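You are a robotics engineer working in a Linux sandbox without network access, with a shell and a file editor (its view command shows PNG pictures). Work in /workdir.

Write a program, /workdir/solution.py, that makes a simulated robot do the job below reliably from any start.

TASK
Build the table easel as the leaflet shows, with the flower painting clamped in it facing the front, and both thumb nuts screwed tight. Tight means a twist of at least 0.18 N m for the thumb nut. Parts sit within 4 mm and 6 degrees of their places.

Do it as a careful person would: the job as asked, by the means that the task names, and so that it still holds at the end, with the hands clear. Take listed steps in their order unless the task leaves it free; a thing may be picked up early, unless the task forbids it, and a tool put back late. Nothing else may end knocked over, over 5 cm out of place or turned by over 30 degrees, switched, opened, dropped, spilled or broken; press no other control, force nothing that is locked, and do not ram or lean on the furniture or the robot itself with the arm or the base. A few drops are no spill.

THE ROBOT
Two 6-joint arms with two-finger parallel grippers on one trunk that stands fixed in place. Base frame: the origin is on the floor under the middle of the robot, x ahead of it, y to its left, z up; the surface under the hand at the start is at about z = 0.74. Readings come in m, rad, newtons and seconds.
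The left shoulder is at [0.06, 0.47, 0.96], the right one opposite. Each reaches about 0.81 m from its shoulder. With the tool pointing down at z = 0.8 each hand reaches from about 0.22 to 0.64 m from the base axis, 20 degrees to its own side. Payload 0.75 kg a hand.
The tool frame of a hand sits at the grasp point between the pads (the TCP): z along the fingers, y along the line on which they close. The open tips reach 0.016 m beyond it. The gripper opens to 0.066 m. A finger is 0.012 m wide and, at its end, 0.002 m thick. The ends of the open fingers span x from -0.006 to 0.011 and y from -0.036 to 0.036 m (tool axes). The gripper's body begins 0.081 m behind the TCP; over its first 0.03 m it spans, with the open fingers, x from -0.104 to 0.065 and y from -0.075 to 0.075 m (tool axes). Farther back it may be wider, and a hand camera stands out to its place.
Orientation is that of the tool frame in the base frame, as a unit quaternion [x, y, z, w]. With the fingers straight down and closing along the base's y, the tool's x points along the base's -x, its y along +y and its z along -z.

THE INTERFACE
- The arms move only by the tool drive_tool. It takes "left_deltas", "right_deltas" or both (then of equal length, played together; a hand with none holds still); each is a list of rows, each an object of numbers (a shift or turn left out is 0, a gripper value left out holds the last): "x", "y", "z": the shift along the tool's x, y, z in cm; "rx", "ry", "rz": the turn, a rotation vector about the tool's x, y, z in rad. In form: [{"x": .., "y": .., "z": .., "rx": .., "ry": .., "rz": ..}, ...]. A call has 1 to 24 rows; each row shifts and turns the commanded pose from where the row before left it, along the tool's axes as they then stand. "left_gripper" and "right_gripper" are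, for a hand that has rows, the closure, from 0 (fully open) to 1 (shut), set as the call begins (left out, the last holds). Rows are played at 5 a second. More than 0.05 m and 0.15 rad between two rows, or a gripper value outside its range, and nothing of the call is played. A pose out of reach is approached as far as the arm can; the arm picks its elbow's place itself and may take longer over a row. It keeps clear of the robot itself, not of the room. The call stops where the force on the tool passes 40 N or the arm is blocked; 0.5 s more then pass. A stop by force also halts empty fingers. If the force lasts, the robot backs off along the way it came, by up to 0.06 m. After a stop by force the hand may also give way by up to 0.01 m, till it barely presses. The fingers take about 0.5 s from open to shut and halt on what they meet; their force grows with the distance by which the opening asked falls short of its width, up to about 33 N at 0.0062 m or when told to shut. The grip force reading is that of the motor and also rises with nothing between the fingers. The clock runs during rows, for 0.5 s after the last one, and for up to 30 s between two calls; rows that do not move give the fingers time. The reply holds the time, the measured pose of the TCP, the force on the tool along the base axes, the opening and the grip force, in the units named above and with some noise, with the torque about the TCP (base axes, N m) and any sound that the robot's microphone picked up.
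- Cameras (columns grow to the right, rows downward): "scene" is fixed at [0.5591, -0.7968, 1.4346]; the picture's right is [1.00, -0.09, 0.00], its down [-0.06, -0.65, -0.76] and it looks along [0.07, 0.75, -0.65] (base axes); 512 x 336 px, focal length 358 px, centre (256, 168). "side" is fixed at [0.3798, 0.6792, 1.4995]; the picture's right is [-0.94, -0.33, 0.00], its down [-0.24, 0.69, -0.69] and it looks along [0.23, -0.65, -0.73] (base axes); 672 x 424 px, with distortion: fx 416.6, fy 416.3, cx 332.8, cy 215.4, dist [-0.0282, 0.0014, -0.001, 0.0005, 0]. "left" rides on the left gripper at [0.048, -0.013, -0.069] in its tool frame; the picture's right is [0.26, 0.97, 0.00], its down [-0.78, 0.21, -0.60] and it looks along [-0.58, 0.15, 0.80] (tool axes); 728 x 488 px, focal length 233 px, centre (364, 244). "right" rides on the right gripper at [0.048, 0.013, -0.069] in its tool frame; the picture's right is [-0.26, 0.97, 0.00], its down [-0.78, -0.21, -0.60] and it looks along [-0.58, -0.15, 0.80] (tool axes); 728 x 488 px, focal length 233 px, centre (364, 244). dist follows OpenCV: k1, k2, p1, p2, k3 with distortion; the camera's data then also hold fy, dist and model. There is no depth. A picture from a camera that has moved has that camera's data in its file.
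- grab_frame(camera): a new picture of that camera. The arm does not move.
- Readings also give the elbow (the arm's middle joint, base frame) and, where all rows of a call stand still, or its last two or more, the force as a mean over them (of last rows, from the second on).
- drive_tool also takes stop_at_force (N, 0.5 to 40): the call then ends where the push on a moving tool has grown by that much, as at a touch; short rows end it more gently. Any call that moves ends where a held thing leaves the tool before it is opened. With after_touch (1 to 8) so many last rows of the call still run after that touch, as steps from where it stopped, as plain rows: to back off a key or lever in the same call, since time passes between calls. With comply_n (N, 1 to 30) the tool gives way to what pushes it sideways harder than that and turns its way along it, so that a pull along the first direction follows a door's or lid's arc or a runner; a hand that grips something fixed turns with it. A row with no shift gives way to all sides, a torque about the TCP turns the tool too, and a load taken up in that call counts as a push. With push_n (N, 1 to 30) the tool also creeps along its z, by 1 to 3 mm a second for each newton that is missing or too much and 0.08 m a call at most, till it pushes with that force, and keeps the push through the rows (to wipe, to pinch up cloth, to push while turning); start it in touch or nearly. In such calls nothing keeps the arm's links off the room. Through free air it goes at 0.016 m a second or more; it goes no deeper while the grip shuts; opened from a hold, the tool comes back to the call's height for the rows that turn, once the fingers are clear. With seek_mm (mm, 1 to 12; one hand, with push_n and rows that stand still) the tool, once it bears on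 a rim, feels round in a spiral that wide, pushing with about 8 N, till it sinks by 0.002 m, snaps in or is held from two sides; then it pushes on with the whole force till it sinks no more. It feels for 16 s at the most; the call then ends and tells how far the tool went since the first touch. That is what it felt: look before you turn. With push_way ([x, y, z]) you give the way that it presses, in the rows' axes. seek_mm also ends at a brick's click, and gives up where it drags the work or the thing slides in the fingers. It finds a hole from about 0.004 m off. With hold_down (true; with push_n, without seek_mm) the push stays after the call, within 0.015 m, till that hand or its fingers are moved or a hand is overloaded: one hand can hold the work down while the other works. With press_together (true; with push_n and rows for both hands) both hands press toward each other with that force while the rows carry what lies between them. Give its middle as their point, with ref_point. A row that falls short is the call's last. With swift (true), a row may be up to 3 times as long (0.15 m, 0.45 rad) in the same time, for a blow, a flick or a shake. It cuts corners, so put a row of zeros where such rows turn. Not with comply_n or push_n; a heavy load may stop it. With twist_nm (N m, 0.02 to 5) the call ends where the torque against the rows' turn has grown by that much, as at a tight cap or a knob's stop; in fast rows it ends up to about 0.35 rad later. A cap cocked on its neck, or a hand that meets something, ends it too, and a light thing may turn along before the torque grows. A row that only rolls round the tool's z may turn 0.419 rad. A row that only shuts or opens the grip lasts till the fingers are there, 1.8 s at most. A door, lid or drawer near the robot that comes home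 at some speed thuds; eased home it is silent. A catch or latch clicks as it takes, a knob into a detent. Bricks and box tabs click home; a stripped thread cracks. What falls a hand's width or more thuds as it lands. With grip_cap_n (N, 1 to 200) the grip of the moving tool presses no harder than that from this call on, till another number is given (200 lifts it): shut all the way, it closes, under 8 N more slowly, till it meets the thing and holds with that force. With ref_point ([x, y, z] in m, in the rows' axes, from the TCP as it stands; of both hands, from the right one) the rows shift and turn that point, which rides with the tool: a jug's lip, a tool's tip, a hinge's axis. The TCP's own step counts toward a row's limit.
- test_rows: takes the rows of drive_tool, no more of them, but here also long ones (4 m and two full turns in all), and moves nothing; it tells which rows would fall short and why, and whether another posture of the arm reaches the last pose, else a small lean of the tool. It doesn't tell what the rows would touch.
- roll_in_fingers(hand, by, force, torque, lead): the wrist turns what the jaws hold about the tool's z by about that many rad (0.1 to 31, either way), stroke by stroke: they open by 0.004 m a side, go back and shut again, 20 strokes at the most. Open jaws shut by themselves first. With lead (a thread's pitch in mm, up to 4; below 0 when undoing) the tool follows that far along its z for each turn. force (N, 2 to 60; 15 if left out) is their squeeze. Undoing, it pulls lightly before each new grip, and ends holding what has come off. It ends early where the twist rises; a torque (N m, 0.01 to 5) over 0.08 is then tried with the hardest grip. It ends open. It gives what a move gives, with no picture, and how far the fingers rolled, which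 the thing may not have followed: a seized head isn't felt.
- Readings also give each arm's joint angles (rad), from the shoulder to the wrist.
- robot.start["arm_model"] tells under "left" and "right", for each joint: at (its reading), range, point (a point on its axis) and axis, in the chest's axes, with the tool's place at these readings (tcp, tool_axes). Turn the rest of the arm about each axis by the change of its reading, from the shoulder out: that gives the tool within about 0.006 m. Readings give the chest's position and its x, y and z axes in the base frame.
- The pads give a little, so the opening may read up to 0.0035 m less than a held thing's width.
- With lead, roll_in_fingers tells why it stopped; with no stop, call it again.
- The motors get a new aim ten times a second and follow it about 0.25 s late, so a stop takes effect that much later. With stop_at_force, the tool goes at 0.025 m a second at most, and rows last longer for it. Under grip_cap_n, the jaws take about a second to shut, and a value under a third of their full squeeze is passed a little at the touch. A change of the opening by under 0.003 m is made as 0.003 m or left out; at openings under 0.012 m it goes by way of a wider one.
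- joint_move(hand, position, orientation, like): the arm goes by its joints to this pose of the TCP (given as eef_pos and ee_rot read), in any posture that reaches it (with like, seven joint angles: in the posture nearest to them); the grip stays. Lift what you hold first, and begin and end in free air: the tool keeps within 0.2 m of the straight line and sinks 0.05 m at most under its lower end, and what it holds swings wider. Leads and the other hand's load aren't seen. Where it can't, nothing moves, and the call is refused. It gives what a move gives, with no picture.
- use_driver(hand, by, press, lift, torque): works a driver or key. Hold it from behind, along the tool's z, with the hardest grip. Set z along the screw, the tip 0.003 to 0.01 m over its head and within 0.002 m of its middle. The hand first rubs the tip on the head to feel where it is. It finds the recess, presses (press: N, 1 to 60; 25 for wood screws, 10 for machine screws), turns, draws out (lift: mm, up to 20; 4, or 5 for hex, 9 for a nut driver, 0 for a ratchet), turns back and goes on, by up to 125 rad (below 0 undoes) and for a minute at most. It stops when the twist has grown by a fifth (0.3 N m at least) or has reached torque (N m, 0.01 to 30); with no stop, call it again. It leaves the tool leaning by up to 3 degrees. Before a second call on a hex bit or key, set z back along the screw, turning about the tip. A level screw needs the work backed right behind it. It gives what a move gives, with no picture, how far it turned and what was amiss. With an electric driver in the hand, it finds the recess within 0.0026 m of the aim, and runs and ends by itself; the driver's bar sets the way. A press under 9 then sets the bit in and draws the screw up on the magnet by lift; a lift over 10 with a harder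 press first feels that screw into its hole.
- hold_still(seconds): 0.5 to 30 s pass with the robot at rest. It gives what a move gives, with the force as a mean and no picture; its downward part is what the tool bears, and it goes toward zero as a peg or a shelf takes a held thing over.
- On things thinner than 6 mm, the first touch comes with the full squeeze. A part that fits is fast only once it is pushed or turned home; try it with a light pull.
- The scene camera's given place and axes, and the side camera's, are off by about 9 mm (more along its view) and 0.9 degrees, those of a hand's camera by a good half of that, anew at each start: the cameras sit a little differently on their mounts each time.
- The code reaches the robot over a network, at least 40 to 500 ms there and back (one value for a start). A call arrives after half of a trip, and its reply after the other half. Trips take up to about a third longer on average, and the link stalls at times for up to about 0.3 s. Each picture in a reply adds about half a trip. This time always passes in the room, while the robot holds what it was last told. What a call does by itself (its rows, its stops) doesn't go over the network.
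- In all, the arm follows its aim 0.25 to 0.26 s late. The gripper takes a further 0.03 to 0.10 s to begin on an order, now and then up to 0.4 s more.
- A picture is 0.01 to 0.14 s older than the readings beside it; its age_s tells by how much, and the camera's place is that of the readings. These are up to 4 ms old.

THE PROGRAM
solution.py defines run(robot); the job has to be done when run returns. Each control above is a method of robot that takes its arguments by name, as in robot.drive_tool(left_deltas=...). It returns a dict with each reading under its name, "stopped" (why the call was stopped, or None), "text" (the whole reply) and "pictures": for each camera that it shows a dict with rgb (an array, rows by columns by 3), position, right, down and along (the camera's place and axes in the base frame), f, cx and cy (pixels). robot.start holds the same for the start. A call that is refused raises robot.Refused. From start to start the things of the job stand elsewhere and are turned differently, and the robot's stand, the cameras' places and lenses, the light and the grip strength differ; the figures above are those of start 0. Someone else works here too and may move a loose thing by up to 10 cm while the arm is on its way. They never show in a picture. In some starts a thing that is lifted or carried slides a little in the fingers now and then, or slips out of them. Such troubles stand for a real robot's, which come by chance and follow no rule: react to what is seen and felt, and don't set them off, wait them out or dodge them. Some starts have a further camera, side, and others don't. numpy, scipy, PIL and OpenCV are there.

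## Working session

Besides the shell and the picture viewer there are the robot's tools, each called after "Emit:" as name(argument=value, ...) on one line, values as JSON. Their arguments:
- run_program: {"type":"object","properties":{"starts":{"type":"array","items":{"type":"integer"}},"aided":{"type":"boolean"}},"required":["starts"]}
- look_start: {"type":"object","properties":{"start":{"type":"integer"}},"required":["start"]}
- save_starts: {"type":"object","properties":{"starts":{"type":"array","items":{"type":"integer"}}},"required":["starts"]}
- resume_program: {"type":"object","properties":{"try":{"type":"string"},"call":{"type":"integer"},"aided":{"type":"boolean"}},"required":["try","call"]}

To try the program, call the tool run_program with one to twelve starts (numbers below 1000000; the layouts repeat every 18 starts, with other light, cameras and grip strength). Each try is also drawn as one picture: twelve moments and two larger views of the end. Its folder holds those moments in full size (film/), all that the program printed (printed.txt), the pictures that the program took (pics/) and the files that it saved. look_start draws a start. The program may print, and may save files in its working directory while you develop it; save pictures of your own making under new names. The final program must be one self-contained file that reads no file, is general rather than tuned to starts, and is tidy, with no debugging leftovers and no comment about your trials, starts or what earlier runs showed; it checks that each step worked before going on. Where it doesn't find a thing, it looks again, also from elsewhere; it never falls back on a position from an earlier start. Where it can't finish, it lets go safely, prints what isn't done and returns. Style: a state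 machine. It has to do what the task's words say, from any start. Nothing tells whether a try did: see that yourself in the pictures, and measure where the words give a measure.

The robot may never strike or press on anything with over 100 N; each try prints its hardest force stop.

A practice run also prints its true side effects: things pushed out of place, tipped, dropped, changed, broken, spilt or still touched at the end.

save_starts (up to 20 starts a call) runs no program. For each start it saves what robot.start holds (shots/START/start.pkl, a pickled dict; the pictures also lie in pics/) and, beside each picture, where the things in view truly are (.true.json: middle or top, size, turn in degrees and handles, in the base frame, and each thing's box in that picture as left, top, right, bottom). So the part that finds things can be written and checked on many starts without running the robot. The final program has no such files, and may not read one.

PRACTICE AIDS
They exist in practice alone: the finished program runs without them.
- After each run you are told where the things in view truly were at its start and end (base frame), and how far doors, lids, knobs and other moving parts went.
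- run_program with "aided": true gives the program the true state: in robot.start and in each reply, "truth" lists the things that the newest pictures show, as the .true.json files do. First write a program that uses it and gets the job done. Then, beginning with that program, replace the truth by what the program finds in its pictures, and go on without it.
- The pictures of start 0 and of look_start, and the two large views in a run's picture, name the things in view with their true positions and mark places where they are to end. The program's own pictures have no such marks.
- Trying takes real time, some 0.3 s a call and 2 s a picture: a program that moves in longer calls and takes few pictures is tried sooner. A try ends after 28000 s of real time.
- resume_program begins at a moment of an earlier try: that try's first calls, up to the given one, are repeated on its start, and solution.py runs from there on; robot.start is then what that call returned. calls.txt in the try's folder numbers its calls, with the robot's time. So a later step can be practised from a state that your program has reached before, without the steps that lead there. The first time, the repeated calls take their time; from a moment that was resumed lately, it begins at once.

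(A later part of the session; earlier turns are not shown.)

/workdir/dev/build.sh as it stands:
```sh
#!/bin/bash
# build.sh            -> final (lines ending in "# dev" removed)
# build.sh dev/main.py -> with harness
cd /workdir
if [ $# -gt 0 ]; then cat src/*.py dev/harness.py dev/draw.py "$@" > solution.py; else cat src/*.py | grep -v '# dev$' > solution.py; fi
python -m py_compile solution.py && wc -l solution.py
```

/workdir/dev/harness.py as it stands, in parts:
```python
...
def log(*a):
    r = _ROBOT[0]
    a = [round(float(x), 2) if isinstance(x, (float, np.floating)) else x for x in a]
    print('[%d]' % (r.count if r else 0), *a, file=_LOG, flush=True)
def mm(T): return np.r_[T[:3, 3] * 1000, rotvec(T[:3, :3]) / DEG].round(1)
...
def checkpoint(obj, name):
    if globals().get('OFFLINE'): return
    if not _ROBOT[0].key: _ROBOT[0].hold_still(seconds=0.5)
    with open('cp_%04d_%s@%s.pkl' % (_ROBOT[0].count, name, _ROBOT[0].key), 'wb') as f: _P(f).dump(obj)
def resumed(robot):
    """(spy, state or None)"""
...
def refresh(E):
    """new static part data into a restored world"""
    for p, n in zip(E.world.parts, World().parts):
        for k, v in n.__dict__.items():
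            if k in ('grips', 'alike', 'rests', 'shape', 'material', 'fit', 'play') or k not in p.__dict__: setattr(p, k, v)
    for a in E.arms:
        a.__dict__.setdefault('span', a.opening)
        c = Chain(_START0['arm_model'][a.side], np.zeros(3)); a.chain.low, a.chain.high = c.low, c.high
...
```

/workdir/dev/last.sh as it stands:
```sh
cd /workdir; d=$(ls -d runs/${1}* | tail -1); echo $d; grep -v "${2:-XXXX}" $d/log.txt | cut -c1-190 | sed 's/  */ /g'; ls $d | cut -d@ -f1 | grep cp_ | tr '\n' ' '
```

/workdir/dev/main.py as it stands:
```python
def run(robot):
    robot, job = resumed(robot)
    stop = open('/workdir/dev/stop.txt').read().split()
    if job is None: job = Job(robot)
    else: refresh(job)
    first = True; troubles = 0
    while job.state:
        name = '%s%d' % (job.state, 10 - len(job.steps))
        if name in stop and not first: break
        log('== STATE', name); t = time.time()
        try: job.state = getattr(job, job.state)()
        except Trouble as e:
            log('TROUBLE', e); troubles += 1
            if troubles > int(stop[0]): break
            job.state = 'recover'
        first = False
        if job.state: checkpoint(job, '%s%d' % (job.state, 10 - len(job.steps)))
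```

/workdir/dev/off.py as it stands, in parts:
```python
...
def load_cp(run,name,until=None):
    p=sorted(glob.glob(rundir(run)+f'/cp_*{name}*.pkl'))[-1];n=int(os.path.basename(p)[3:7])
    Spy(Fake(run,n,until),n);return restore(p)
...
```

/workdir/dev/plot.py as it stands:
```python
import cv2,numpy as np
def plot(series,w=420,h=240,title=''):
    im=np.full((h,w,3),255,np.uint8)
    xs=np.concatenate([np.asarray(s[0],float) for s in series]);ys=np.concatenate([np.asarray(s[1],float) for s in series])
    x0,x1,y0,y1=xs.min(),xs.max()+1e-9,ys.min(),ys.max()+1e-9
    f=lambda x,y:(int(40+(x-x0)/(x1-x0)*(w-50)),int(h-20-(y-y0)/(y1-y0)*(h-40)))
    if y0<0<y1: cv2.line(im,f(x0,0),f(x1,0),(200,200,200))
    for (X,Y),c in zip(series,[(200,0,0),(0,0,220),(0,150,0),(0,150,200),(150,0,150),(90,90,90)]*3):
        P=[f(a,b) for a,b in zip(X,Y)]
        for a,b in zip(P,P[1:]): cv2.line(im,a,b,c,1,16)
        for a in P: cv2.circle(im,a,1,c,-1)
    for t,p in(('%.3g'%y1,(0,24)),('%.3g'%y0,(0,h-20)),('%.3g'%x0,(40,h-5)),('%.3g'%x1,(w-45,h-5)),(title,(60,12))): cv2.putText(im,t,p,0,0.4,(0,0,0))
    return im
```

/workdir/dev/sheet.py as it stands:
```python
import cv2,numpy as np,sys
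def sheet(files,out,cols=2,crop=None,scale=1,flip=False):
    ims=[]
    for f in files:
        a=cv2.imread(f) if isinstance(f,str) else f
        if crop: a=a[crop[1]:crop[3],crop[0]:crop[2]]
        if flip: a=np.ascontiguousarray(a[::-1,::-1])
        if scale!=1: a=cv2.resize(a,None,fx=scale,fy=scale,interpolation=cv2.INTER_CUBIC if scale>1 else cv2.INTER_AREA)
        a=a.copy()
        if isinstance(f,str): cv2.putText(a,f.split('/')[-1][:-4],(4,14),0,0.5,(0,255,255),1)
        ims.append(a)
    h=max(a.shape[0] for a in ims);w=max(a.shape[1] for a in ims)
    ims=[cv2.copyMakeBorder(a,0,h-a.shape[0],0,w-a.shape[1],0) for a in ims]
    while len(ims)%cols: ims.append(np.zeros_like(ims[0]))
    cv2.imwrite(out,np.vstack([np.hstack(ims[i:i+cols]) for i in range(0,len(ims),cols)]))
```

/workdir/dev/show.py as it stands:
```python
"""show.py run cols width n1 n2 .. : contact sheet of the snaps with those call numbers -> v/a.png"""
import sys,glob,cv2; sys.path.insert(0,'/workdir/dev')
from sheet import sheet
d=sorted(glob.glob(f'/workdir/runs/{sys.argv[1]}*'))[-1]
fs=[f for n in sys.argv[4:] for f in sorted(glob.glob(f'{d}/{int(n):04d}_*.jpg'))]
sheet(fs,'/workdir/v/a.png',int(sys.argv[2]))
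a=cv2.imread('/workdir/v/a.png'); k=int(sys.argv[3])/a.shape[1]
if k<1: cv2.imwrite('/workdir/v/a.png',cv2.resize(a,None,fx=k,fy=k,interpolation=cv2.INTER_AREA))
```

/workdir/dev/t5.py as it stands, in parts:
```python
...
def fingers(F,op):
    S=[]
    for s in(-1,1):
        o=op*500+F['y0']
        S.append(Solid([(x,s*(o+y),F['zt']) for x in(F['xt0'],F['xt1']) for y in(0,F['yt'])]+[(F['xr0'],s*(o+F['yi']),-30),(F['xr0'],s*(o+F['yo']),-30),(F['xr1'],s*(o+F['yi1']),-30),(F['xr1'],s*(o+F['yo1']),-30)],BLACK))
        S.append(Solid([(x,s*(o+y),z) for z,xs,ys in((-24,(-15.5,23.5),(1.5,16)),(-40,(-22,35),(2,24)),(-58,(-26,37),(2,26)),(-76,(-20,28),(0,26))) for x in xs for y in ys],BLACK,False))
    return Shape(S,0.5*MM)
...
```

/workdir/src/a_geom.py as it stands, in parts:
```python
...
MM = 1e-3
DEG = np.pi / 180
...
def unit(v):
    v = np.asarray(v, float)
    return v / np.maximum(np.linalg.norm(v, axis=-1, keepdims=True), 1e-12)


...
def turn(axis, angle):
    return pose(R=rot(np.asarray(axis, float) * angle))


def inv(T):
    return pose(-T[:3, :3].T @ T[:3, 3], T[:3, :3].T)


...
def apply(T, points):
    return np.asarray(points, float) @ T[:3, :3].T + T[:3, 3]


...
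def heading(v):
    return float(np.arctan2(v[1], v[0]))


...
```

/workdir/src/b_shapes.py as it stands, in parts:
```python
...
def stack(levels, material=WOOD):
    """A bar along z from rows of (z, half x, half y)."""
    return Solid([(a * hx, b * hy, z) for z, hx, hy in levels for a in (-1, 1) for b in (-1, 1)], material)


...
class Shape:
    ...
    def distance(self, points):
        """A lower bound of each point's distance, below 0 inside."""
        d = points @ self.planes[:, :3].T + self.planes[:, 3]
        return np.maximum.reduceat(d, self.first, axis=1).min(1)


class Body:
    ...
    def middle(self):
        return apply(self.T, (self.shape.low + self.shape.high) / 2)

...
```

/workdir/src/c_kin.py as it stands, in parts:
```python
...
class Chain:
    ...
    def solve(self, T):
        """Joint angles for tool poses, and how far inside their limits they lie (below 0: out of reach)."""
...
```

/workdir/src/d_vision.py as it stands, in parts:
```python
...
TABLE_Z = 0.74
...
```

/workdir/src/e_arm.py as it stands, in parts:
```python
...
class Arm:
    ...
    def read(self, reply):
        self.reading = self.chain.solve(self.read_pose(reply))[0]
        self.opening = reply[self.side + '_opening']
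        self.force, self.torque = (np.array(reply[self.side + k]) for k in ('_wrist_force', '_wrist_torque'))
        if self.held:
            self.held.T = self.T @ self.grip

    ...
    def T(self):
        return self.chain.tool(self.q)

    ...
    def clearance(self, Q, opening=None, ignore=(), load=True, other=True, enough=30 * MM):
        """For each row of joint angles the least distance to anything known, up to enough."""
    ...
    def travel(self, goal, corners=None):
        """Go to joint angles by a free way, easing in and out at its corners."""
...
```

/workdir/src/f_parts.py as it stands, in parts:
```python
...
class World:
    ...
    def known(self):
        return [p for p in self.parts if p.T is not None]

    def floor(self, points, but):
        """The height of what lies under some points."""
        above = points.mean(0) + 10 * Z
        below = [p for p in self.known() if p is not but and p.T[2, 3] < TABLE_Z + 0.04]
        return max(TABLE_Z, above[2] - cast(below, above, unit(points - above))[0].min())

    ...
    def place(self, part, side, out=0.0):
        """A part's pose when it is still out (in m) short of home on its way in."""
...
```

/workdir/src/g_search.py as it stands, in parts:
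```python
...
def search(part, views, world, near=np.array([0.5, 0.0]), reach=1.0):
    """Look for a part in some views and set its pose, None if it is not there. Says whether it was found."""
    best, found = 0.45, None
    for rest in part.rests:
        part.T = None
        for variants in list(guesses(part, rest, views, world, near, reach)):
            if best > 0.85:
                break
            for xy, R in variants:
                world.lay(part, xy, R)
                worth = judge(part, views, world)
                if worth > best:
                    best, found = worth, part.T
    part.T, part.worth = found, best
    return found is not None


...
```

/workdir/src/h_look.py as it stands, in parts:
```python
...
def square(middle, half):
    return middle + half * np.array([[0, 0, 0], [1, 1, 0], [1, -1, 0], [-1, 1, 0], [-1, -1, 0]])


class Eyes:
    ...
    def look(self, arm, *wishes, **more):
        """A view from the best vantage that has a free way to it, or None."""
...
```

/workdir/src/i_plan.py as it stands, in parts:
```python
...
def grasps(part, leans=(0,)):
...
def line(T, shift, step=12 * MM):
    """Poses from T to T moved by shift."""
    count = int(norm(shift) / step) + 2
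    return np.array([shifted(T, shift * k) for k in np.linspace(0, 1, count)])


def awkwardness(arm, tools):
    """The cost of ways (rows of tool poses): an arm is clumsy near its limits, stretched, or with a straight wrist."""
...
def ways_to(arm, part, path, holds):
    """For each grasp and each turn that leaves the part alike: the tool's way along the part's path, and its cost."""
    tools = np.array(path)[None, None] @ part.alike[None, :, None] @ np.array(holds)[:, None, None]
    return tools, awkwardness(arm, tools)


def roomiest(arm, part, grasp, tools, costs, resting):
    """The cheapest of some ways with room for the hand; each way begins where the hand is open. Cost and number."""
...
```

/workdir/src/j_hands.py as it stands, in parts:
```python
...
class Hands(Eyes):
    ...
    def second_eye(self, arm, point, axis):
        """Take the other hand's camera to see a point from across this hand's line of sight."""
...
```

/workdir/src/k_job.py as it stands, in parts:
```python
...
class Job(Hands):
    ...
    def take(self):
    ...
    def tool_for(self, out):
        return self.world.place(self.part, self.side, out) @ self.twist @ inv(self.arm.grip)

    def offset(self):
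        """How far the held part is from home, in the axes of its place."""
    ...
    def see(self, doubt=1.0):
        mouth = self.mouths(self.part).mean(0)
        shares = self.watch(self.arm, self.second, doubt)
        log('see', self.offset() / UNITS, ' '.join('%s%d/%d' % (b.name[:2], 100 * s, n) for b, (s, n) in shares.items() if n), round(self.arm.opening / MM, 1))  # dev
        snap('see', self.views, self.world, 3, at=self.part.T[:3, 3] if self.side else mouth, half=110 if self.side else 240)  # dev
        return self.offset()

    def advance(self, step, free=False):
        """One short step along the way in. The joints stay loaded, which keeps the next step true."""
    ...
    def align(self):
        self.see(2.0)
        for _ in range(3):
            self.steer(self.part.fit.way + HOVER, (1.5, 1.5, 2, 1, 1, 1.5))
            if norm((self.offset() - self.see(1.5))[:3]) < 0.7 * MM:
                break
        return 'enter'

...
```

```bash
cd /workdir
ls runs/029_start2 | grep 'cp_.*choose8' | cut -d@ -f1; python dev/show.py 029 1 1400 548 572; cat > /tmp/a.py <<'E'
exec(open('/workdir/dev/off.py').read())
E=load_cp('029_start2','choose8')
for n in E.world.nuts: print(mm(n.T))
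for s in (1,-1): print(mm(E.world.place(E.world.nuts[0],s)))
E
python /tmp/a.py
```

```text
cp_0576_choose8
[ 474.1 -309.1  747.2   -0.8   -1.8   -0.2]
[ 473.6 -308.   749.5    4.3    0.2   -1.3]
[543.7 103.5 993.8   0.3  -0.8  24.6]
[593.8  -5.4 993.9   0.3  -0.8  24.6]
```

View /workdir/v/a.png

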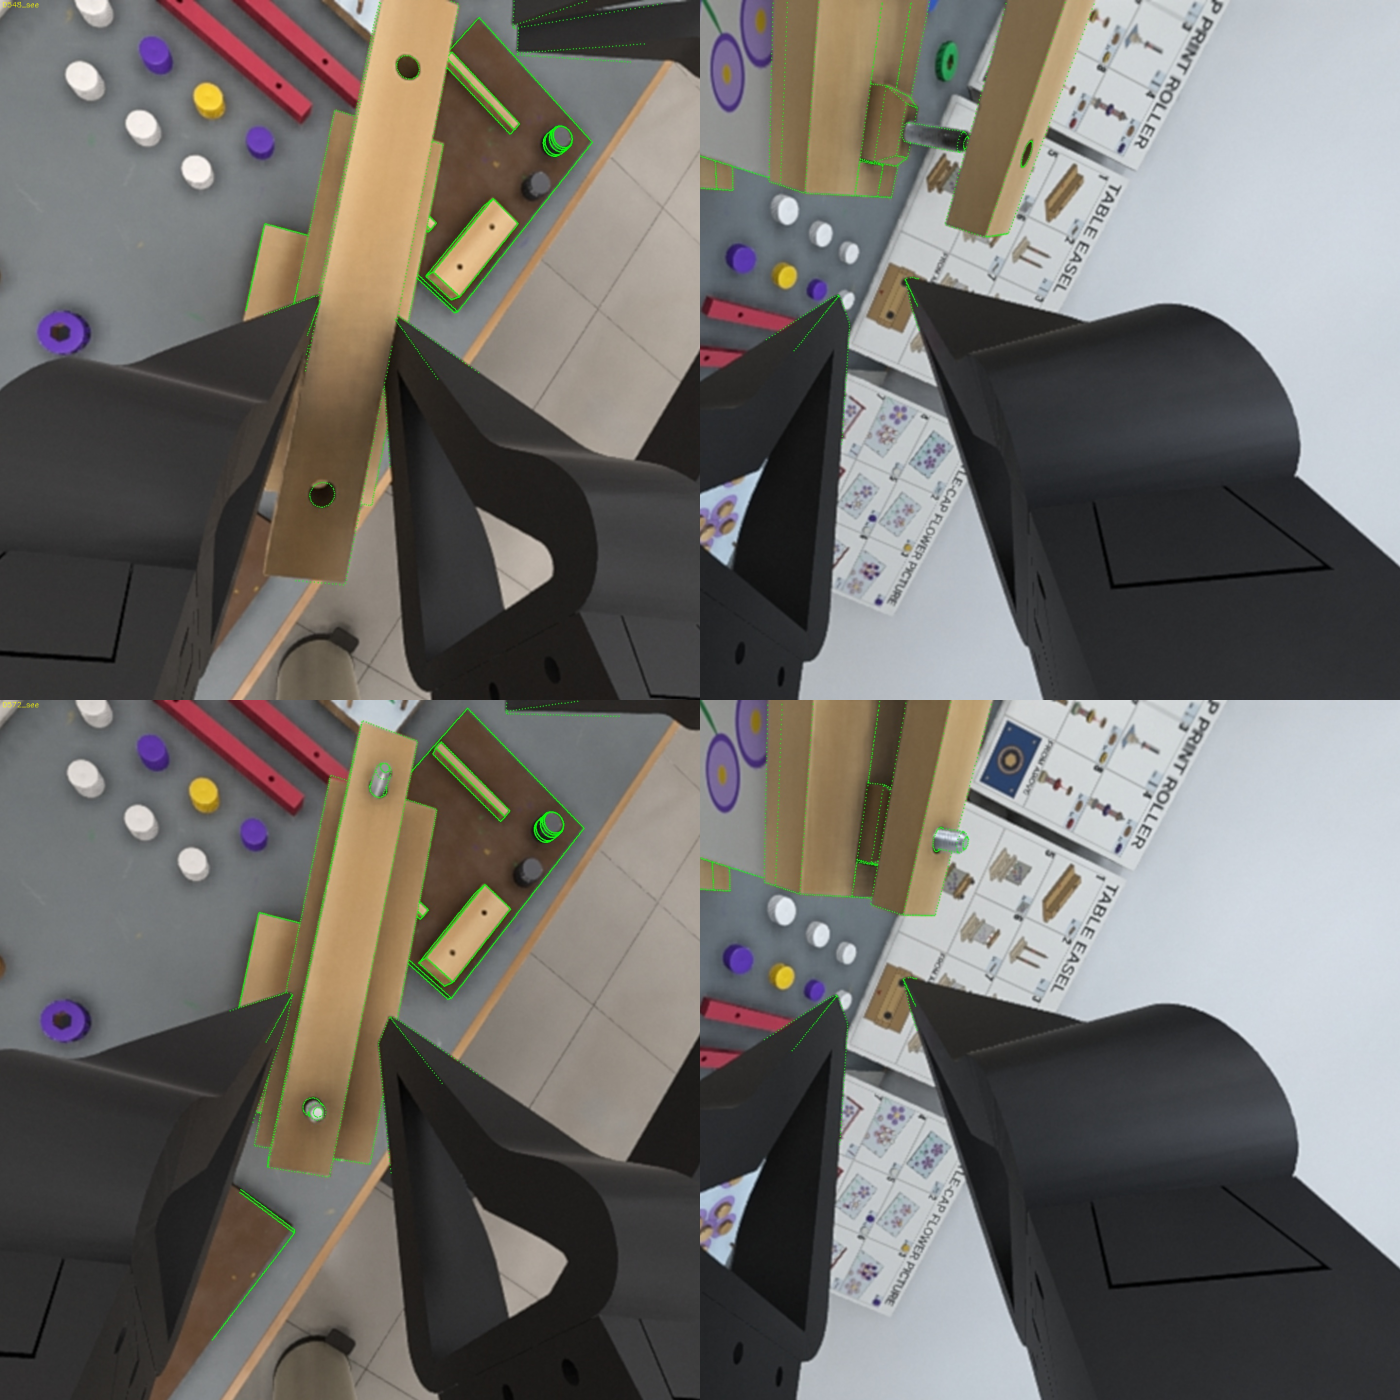

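```bash
cd /workdir && python - <<'E'
p='src/g_search.py'; s=open(p).read()
s=s.replace("                if worth > best:\n","                if worth > best and not world.overlaps(part):\n")
open(p,'w').write(s)
p='src/f_parts.py'; s=open(p).read()
s=s.replace('''    def floor(self''','''    def overlaps(self, part):
        """Whether the part's middle lies within another thing."""
        return any(p.shape.distance(apply(inv(p.T), [part.middle()]))[0] < -1 * MM
                   for p in self.known() if p is not part)

    def floor(self''')
open(p,'w').write(s)
p='src/i_plan.py'; s=open(p).read()
s+='''

def sweep(arm, nut, frame, hold):
    """The longest stroke with which a hand can turn a nut clockwise: rows of tool poses, 5 degrees apart."""
    home = heading(frame[:3, 3] - arm.chain.shoulder) - heading((frame @ hold)[:3, 2])
    tools = np.array([frame @ turn(Z, home - a) @ hold for a in np.arange(-100, 101, 5) * DEG])
    pairs = np.stack([tools[:-1], tools[1:]], axis=1)
    Q = arm.chain.solve(tools)[0]
    good = (awkwardness(arm, pairs) < 1.6) & (np.abs(np.diff(Q, axis=0)).max(1) < 0.3)
    if good.any():
        good[good] = arm.clearance(Q[1:][good], 42 * MM, [nut], False, False, 9 * MM) > 3 * MM
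    edges = np.flatnonzero(np.diff(np.r_[0, good, 0])).reshape(-1, 2)
    first, last = max(edges, key=np.ptp, default=(0, 0))
    return tools[first:last + 1]
'''
open(p,'w').write(s)
E
cat > /tmp/a.py <<'E'
exec(open('/workdir/dev/off.py').read())
E=load_cp('029_start2','choose8'); W=E.world; n=W.nuts[0]
for s in (1,-1):
  for a in E.arms:
    out=[]
    for g in grasps(n):
        if g.T[2,2]<-0.05 and g.T[0,2]>0:
            k=len(sweep(a,n,W.place(n,s,4*MM),g.T))-1
            if k: out.append('%s%d:%d'%('u' if g.T[2,0]>0 else 'd',round(np.arccos(-g.T[2,2])/DEG),5*k))
    print(s,a.side,*out)
E
python /tmp/a.py
```

```text
1 left d82:65 d75:60 d68:60 d60:60 d52:60 d45:130 d38:115 d30:100 d23:60 u22:25 u30:40 u38:50 u45:55 u52:60 u60:60 u68:60 u75:60 u82:45
1 right d82:20 d75:15 d68:20 d60:20 u60:5 u68:15 u75:15 u82:15
-1 left d82:5 d75:10 d68:30 d60:40 d52:40 u52:15 u60:30 u68:30
-1 right d82:35 d75:35 d68:30 d60:30 d52:50 d45:10 u45:5 u52:20 u60:30 u68:30 u75:35 u82:35
```

```bash
cd /workdir && cat > dev/e5.py <<'E'
def run(robot):
    robot, job = resumed(robot); refresh(job); W = job.world
    job.steps.reverse()
    near = np.array([0.47, -0.28, TABLE_Z]); arm = job.right
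    views = [job.look(arm, square(near, 0.1), 0.22, toward, 0.2, floor=TABLE_Z + 0.12) for toward in ([-0.35, -0.45, 1], [-0.35, 0.35, 1])]
    for n in W.nuts: n.T = None
    for n in W.nuts: log(search(n, views, W), n.worth, mm(n.T))
    job.part, job.side, job.arm = W.nuts[0], -1, arm; part = job.part
    job.grasp = min((g for g in grasps(part) if g.T[2, 0] < 0 and g.T[0, 2] > 0), key=lambda g: abs(np.arccos(-g.T[2, 2]) - 52 * DEG))
    tools, costs = ways_to(arm, part, line(part.T, Z * 30 * MM, 30 * MM), [job.grasp.T])
    cost, k = roomiest(arm, part, job.grasp, tools[0], costs[0], True); log(cost, k)
    part.T = part.T @ part.alike[k]
    job.take()
    frame = W.place(part, -1, 8 * MM); stroke = sweep(arm, part, frame, inv(arm.grip)); log(len(stroke))
    job.twist = inv(frame) @ stroke[0] @ arm.grip
    arm.travel(arm.chain.solve(job.tool_for(25 * MM))[0])
    arm.claim = list(arm.chain.solve(stroke[::2])[0])
    job.second = job.second_eye(arm, frame[:3, 3], Z * 0.01 + unit(np.cross(Z, X)) * 0 + Z * 0.1); arm.claim = []
    job.align(); checkpoint(job, 'nut')
    d = job.offset()
    while d[2] > 10.5 * MM: d = job.advance(2 * MM, True)
    job.see()
    for k in range(4): job.advance(3 * MM)
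    job.see(); checkpoint(job, 'on')
E
dev/build.sh dev/e5.py
```

```text
1795 solution.py
```

Emit:
resume_program(try="029_start2", call=576)

```text
start 2: the program ran to its end; ended at 1207 s after 43 calls; force stops 0; side effects: easel knob2 is still touched; picture: runs/030_start2/film.png
truly, at the start (base frame, m): easel upright middle [0.551, -0.224, 0.763], turned 176.0 degrees; stop pin middle [0.433, -0.296, 0.757], turned -103.0 degrees; easel upright middle [0.615, -0.228, 0.763], turned 176.0 degrees; stop pin middle [0.44, -0.35, 0.765], turned 61.0 degrees; easel ledge middle [0.487, 0.348, 0.761], turned -94.0 degrees; flower painting middle [0.682, 0.336, 0.808], turned -94.0 degrees; canvas clamp middle [0.568, 0.343, 0.757], turned -94.0 degrees; head rail middle [0.634, 0.339, 0.755], turned -94.0 degrees; thumb nut middle [0.463, -0.251, 0.756], turned -36.0 degrees; thumb nut middle [0.475, -0.312, 0.756], turned 86.0 degrees; rail board middle [0.578, 0.342, 0.754], turned -94.0 degrees; upright board middle [0.543, -0.223, 0.754], turned -94.0 degrees; easel base middle [0.594, 0.045, 0.765], turned -90.0 degrees
truly, at the end (base frame, m): easel upright middle [0.547, 0.104, 0.876], turned -65.0 degrees; easel upright middle [0.597, -0.005, 0.875], turned -65.0 degrees; easel ledge middle [0.565, 0.046, 0.834], turned -66.0 degrees; flower painting middle [0.556, 0.043, 0.894], turned -65.0 degrees; canvas clamp middle [0.565, 0.046, 0.958], turned -65.0 degrees; head rail middle [0.572, 0.049, 0.987], turned -66.0 degrees; thumb nut middle [0.463, -0.251, 0.756], turned -36.0 degrees; thumb nut middle [0.596, -0.006, 1.008], turned 53.0 degrees; easel base middle [0.568, 0.047, 0.765], turned -66.0 degrees;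 violet bottle cap middle [0.731, -0.084, 0.746], turned -21.0 degrees; white bottle cap middle [0.759, -0.019, 0.746], turned 77.0 degrees; upright board middle [0.543, -0.223, 0.754], turned -94.0 degrees; yellow bottle cap middle [0.794, -0.085, 0.746], turned -99.0 degrees; white bottle cap middle [0.823, -0.02, 0.746], turned -132.0 degrees; short frame bar middle [0.809, -0.142, 0.747], turned -1.0 degrees; violet print cap middle [0.759, 0.185, 0.746], turned -90.0 degrees
```

```bash
cd /workdir && dev/last.sh 030 | cut -c1-130| head -70
```

```text
runs/030_start2
[576] resumed /workdir/runs/029_start2/cp_0576_choose8@11289_3859_3900_10408_3816_-3928_10403.pkl 4
[581] True 0.8 [ 474. -309.8 747.1 -1.5 -0.6 -1.4]
[581] True 0.68 [ 461.8 -248.8 746.8 1.7 -0. -0.8]
[581] 1.15 10
[585] reach thumb nut 0.53 [ 0.5 -6.2 1.7] [ 0.9 -7.9 1.2 6.9 0.5 -0.3]
[587] reach thumb nut 0.5 [ 0.1 0.6 -1. ] [-0.7 0.6 -0.7 -0.1 0.5 0.2]
[589] at grasp [-0.3 -0. 0.1 0.1 -0.1 -0.1]
[590] shut 27.1 32.2
[591] 11
[597] hold [0.51, 0.45] 79 [-2.2 -0.3 2.8 -0.2 3.8 0.2]
[597] see [ 1.2 1.7 24.5 -2.8 3. 0.5] pa92/36 le57/4 cl69/217 up23/73 up32/53 he56/400 th49/74 27.1
[601] hold [0.54, 0.28] 86 [-0.8 0. 2.1 0.4 -1.6 -0.3]
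[601] see [ 1.1 1.1 15.6 1.3 -1.7 -0. ] pa72/41 le33/3 cl74/246 up25/78 up27/56 he52/400 th51/81 27.1
[606] hold [0.54, 0.41] 82 [-0.1 0. 0.3 -0. -0.2 0.1]
[606] see [-0.4 -0.3 14.9 0.6 -0.2 0.4] pa93/41 cl75/238 up31/69 up24/50 he54/400 th54/82 27.1
[608] in 12.9 [ 0.4 0.1 13.8 -0.1 -0.3 -0.1] [-3.4 -2.7 0.8]
[609] in 11.8 [ 0.1 0.9 10.9 0. -0. 0.2] [ 0.3 -0.5 1.2]
[610] in 8.9 [ 0.4 -0.1 6.7 -0.1 0.2 -0.1] [7.3 4.7 0.1]
[612] see [-0.1 -0.1 6.9 0. 0.3 -0.1] pa93/55 cl71/244 up28/50 up20/40 he50/400 th48/77 27.1
[613] in 3.9 [ 0.1 0.5 6.1 0. -0.3 -0. ] [6.8 3.1 1.9]
[614] in 3.1 [ 1.5 -0.2 5.8 0.4 -0.4 -0.4] [3.6 1.2 5. ]
[615] in 2.8 [ 1.3 -0.3 5.7 0.4 -0.4 -0.4] [ 0. -0.1 4.8]
[616] in 2.7 [ 0.5 0.3 5.9 0.1 -0.5 0. ] [-0.1 0.4 0.3]
[618] see [-0.7 -0.1 5.7 -1.4 0.8 -0.5] pa93/72 le57/4 cl76/234 up28/68 up17/37 he47/400 th42/75 27.1
cp_0607_nut cp_0619_on 
```

```bash
cd /workdir && python - <<'E'
import glob,cv2,numpy as np
r='/workdir/runs/030_start2/'
a=[cv2.imread(glob.glob(r+f'{n:04d}_*.jpg')[0]) for n in (585,587,606,618)]
top=np.hstack([a[0][100:500,100:500],a[1][100:500,100:500],a[2][130:530,130:530],a[2][130:530,790:1190]])
bot=np.hstack([np.zeros((400,800,3),np.uint8),a[3][130:530,130:530],a[3][130:530,790:1190]])
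cv2.imwrite('/workdir/v/a.png',(255*(np.vstack([top,bot])/255.)**0.7).astype(np.uint8))
E
```

```text
(no output)
```

View /workdir/v/a.png

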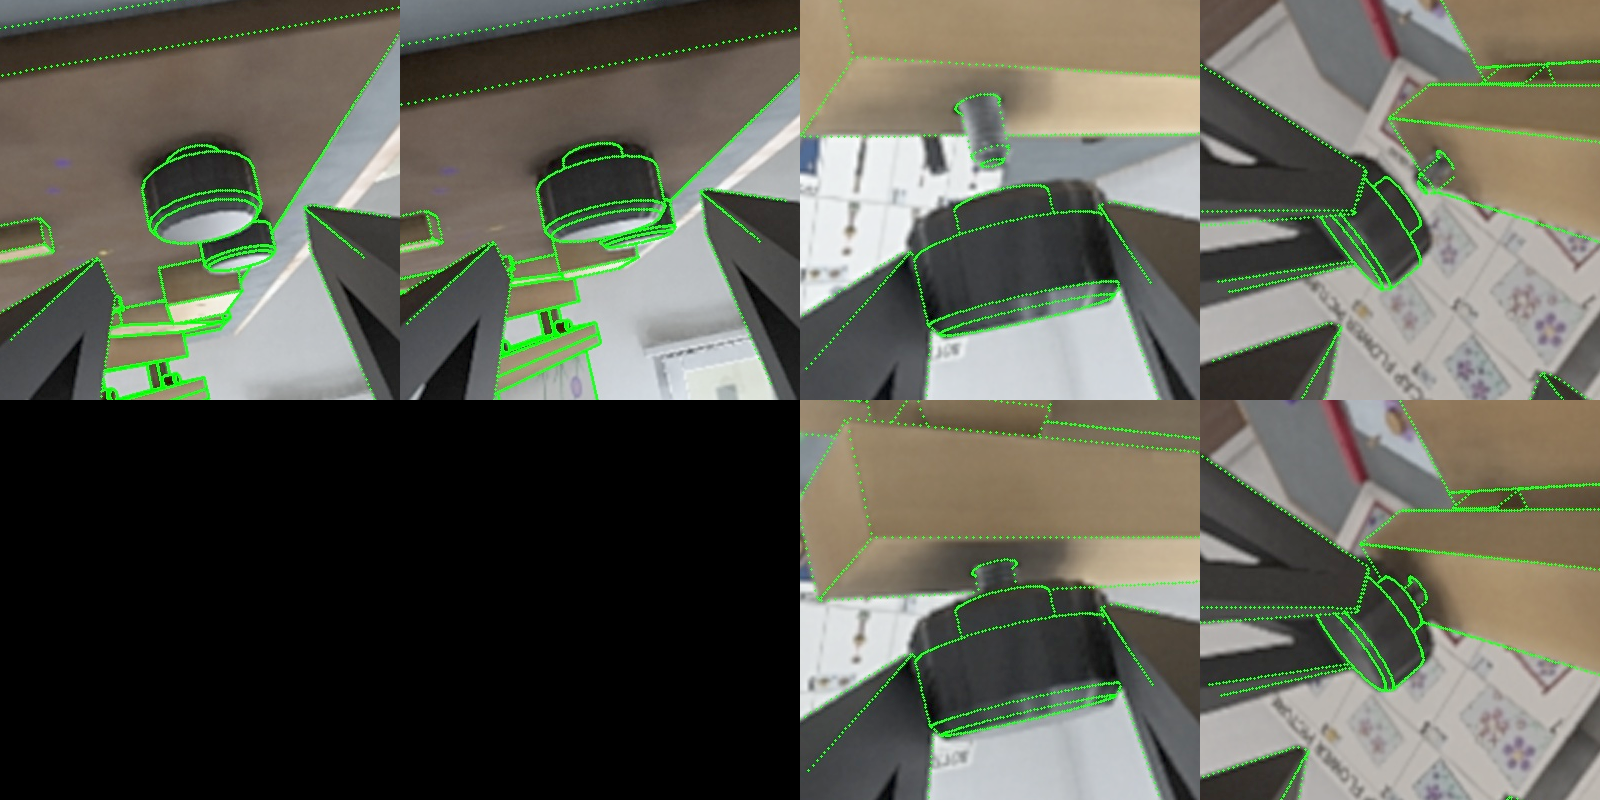

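```bash
cd /workdir; wc -l src/*.py dev/*.py; cat src/a_geom.py src/b_shapes.py
```

```text
    79 src/a_geom.py
   100 src/b_shapes.py
    68 src/c_kin.py
   194 src/d_vision.py
   304 src/e_arm.py
   151 src/f_parts.py
   211 src/g_search.py
   124 src/h_look.py
   121 src/i_plan.py
    90 src/j_hands.py
   223 src/k_job.py
    60 dev/ba.py
    42 dev/base0.py
    17 dev/draw.py
    25 dev/dry.py
    30 dev/e1.py
    30 dev/e2.py
    16 dev/e3.py
    16 dev/e4.py
    24 dev/e5.py
    89 dev/harness.py
    18 dev/ideal.py
    25 dev/kin.py
    17 dev/main.py
    19 dev/models.py
    40 dev/off.py
    13 dev/plot.py
     6 dev/rd.py
    24 dev/s1.py
     5 dev/s2.py
    11 dev/s3.py
    16 dev/s4.py
    10 dev/s5.py
    27 dev/s6.py
    14 dev/s7.py
    15 dev/sheet.py
     8 dev/show.py
    10 dev/t1.py
    15 dev/t10.py
    24 dev/t11.py
    50 dev/t12.py
     8 dev/t13.py
    15 dev/t14.py
     3 dev/t15.py
    51 dev/t2.py
    25 dev/t3.py
    25 dev/t4.py
    25 dev/t5.py
    12 dev/t6.py
    10 dev/t7.py
    17 dev/t8.py
     3 dev/t9.py
     9 dev/tools.py
    14 dev/x1.py
    48 dev/x2.py
    14 dev/x3.py
    18 dev/x4.py
  2678 total
from copy import copy
from functools import cached_property
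from itertools import islice

import cv2
import numpy as np
from scipy.optimize import least_squares
from scipy.spatial import ConvexHull
from scipy.spatial.distance import cdist
from scipy.spatial.transform import Rotation

MM = 1e-3
DEG = np.pi / 180
X, Y, Z = np.eye(3)


# ---------------------------------------------------------------- geometry

def unit(v):
    v = np.asarray(v, float)
    return v / np.maximum(np.linalg.norm(v, axis=-1, keepdims=True), 1e-12)


def norm(v):
    return float(np.linalg.norm(v))


def rot(w):
    return cv2.Rodrigues(np.asarray(w, float))[0]


def rotvec(R):
    return Rotation.from_matrix(R).as_rotvec()


def pose(p=(0, 0, 0), R=np.eye(3)):
    T = np.eye(4)
    T[:3, :3], T[:3, 3] = R, p
    return T


def turn(axis, angle):
    return pose(R=rot(np.asarray(axis, float) * angle))


def inv(T):
    return pose(-T[:3, :3].T @ T[:3, 3], T[:3, :3].T)


def tidy(T):
    """T without the rounding errors that long chains of products gather."""
    return pose(T[:3, 3], Rotation.from_matrix(T[:3, :3]).as_matrix())


def apply(T, points):
    return np.asarray(points, float) @ T[:3, :3].T + T[:3, 3]


def shifted(T, d):
    """T moved by d, given in the outer frame."""
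    return pose(T[:3, 3] + d, T[:3, :3])


def nudged(T, d):
    """T moved by d[:3] and turned about its own origin by d[3:], in the outer frame."""
    return pose(T[:3, 3] + d[:3], rot(d[3:]) @ T[:3, :3])


def gap(A, B):
    """The nudge that takes B to A."""
    return np.r_[A[:3, 3] - B[:3, 3], rotvec(A[:3, :3] @ B[:3, :3].T)]


def heading(v):
    return float(np.arctan2(v[1], v[0]))


def wrap(a):
    return (a + np.pi) % (2 * np.pi) - np.pi


# ---------------------------------------------------------------- solids

WOOD, BOARD, TABLE, BLACK, RED, STEEL, HOLE, WHITE, KNOB, UNKNOWN = range(10)
COLOURS = np.array([[205, 162, 112], [80, 59, 45], [120, 120, 120], [40, 38, 36], [185, 50, 52], [140, 133, 128],
                    [45, 31, 20], [260, 245, 235], [66, 64, 65], [140, 135, 130]], float)


class Solid:
    """A convex piece of one material, from its corners in mm."""

    def __init__(self, corners, material, lines=True):
        v = np.asarray(corners, float) * MM
        eq = ConvexHull(v).equations
        planes = eq[np.unique(np.round(eq, 5), axis=0, return_index=True)[1]]
        on = np.abs(v @ planes[:, :3].T + planes[:, 3]) < 1e-6
        self.corners, self.planes, self.material, self.edges = v, planes, material, []
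        for a in range(len(v) if lines else 0):
            for b in range(a):
                both = np.flatnonzero(on[a] & on[b])
                if len(both) == 2:
                    self.edges.append((v[a], v[b], planes[both[0], :3], planes[both[1], :3]))


def box(x, y, z, material=WOOD):
    return Solid([(a, b, c) for a in x for b in y for c in z], material)


def stack(levels, material=WOOD):
    """A bar along z from rows of (z, half x, half y)."""
    return Solid([(a * hx, b * hy, z) for z, hx, hy in levels for a in (-1, 1) for b in (-1, 1)], material)


def rod(levels, material, at=(0, 0), axis=2, sides=20):
    """A round piece from rows of (place along the axis, radius)."""
    a = np.arange(sides) * 2 * np.pi / sides
    rings = [np.c_[at[0] + r * np.cos(a), at[1] + r * np.sin(a), np.full(sides, h)] for h, r in levels]
    return Solid(np.roll(np.vstack(rings), axis + 1, axis=1), material)


class Shape:
    """A union of solids, with points along its edges."""

    def __init__(self, solids, step=1.0 * MM):
        self.solids = solids
        self.planes = np.vstack([s.planes for s in solids])
        sizes = [len(s.planes) for s in solids]
        self.first = np.cumsum([0] + sizes[:-1])
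        self.owner = np.repeat(np.arange(len(solids)), sizes)
        self.material = np.array([s.material for s in solids])
        self.corners = np.vstack([s.corners for s in solids])
        self.low, self.high = self.corners.min(0), self.corners.max(0)
        self.edges = np.array([e for s in solids for e in s.edges]).reshape(-1, 4, 3)
        counts = np.ceil(np.linalg.norm(self.edges[:, 1] - self.edges[:, 0], axis=1) / step).astype(int)
        self.edge = np.repeat(np.arange(len(counts)), counts)
        self.share = np.concatenate([(np.arange(n) + 0.5) / n for n in counts] + [[]])
        e = self.edges[self.edge]
        self.points = e[:, 0] + self.share[:, None] * (e[:, 1] - e[:, 0])
        self.steps = (e[:, 1] - e[:, 0]) / counts[self.edge, None]
        self.normals = e[:, 2:]
        self.smooth = np.sum(e[:, 2] * e[:, 3], axis=1) > 0.9
        self.hull = self.points[np.unique(np.round(self.points / (10 * MM)), axis=0, return_index=True)[1]]

    def cast(self, origin, rays):
        """For each ray: how far it goes, and the normal and material that it meets."""
        far, normal, material = np.full(len(rays), np.inf), np.zeros((len(rays), 3)), np.zeros(len(rays), int)
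        safe = np.where(np.abs(rays) < 1e-9, 1e-9, rays)
        a, b = (self.low - origin) / safe, (self.high - origin) / safe
        near = np.flatnonzero(np.maximum(np.minimum(a, b).max(1), 0) <= np.maximum(a, b).min(1))
        if len(near):
            slope = rays[near] @ self.planes[:, :3].T
            slope[np.abs(slope) < 1e-9] = 1e-9
            t = -(self.planes[:, :3] @ origin + self.planes[:, 3]) / slope
            entering = np.where(slope < 0, t, -np.inf)
            enter = np.maximum.reduceat(entering, self.first, axis=1)
            leave = np.minimum.reduceat(np.where(slope > 0, t, np.inf), self.first, axis=1)
            enter[(enter > leave) | (enter < 0)] = np.inf
            solid = enter.argmin(1)
            face = np.where(self.owner == solid[:, None], entering, -np.inf).argmax(1)
            far[near], normal[near], material[near] = enter.min(1), self.planes[face, :3], self.material[solid]
        return far, normal, material

    def distance(self, points):
        """A lower bound of each point's distance, below 0 inside."""
        d = points @ self.planes[:, :3].T + self.planes[:, 3]
        return np.maximum.reduceat(d, self.first, axis=1).min(1)


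class Body:
    """A shape at a pose; T is None while nobody knows where it is."""

    def __init__(self, name, shape, T=None):
        self.name, self.shape, self.T = name, shape, T

    def middle(self):
        return apply(self.T, (self.shape.low + self.shape.high) / 2)

    def corners(self):
        return apply(self.T, self.shape.corners)
```

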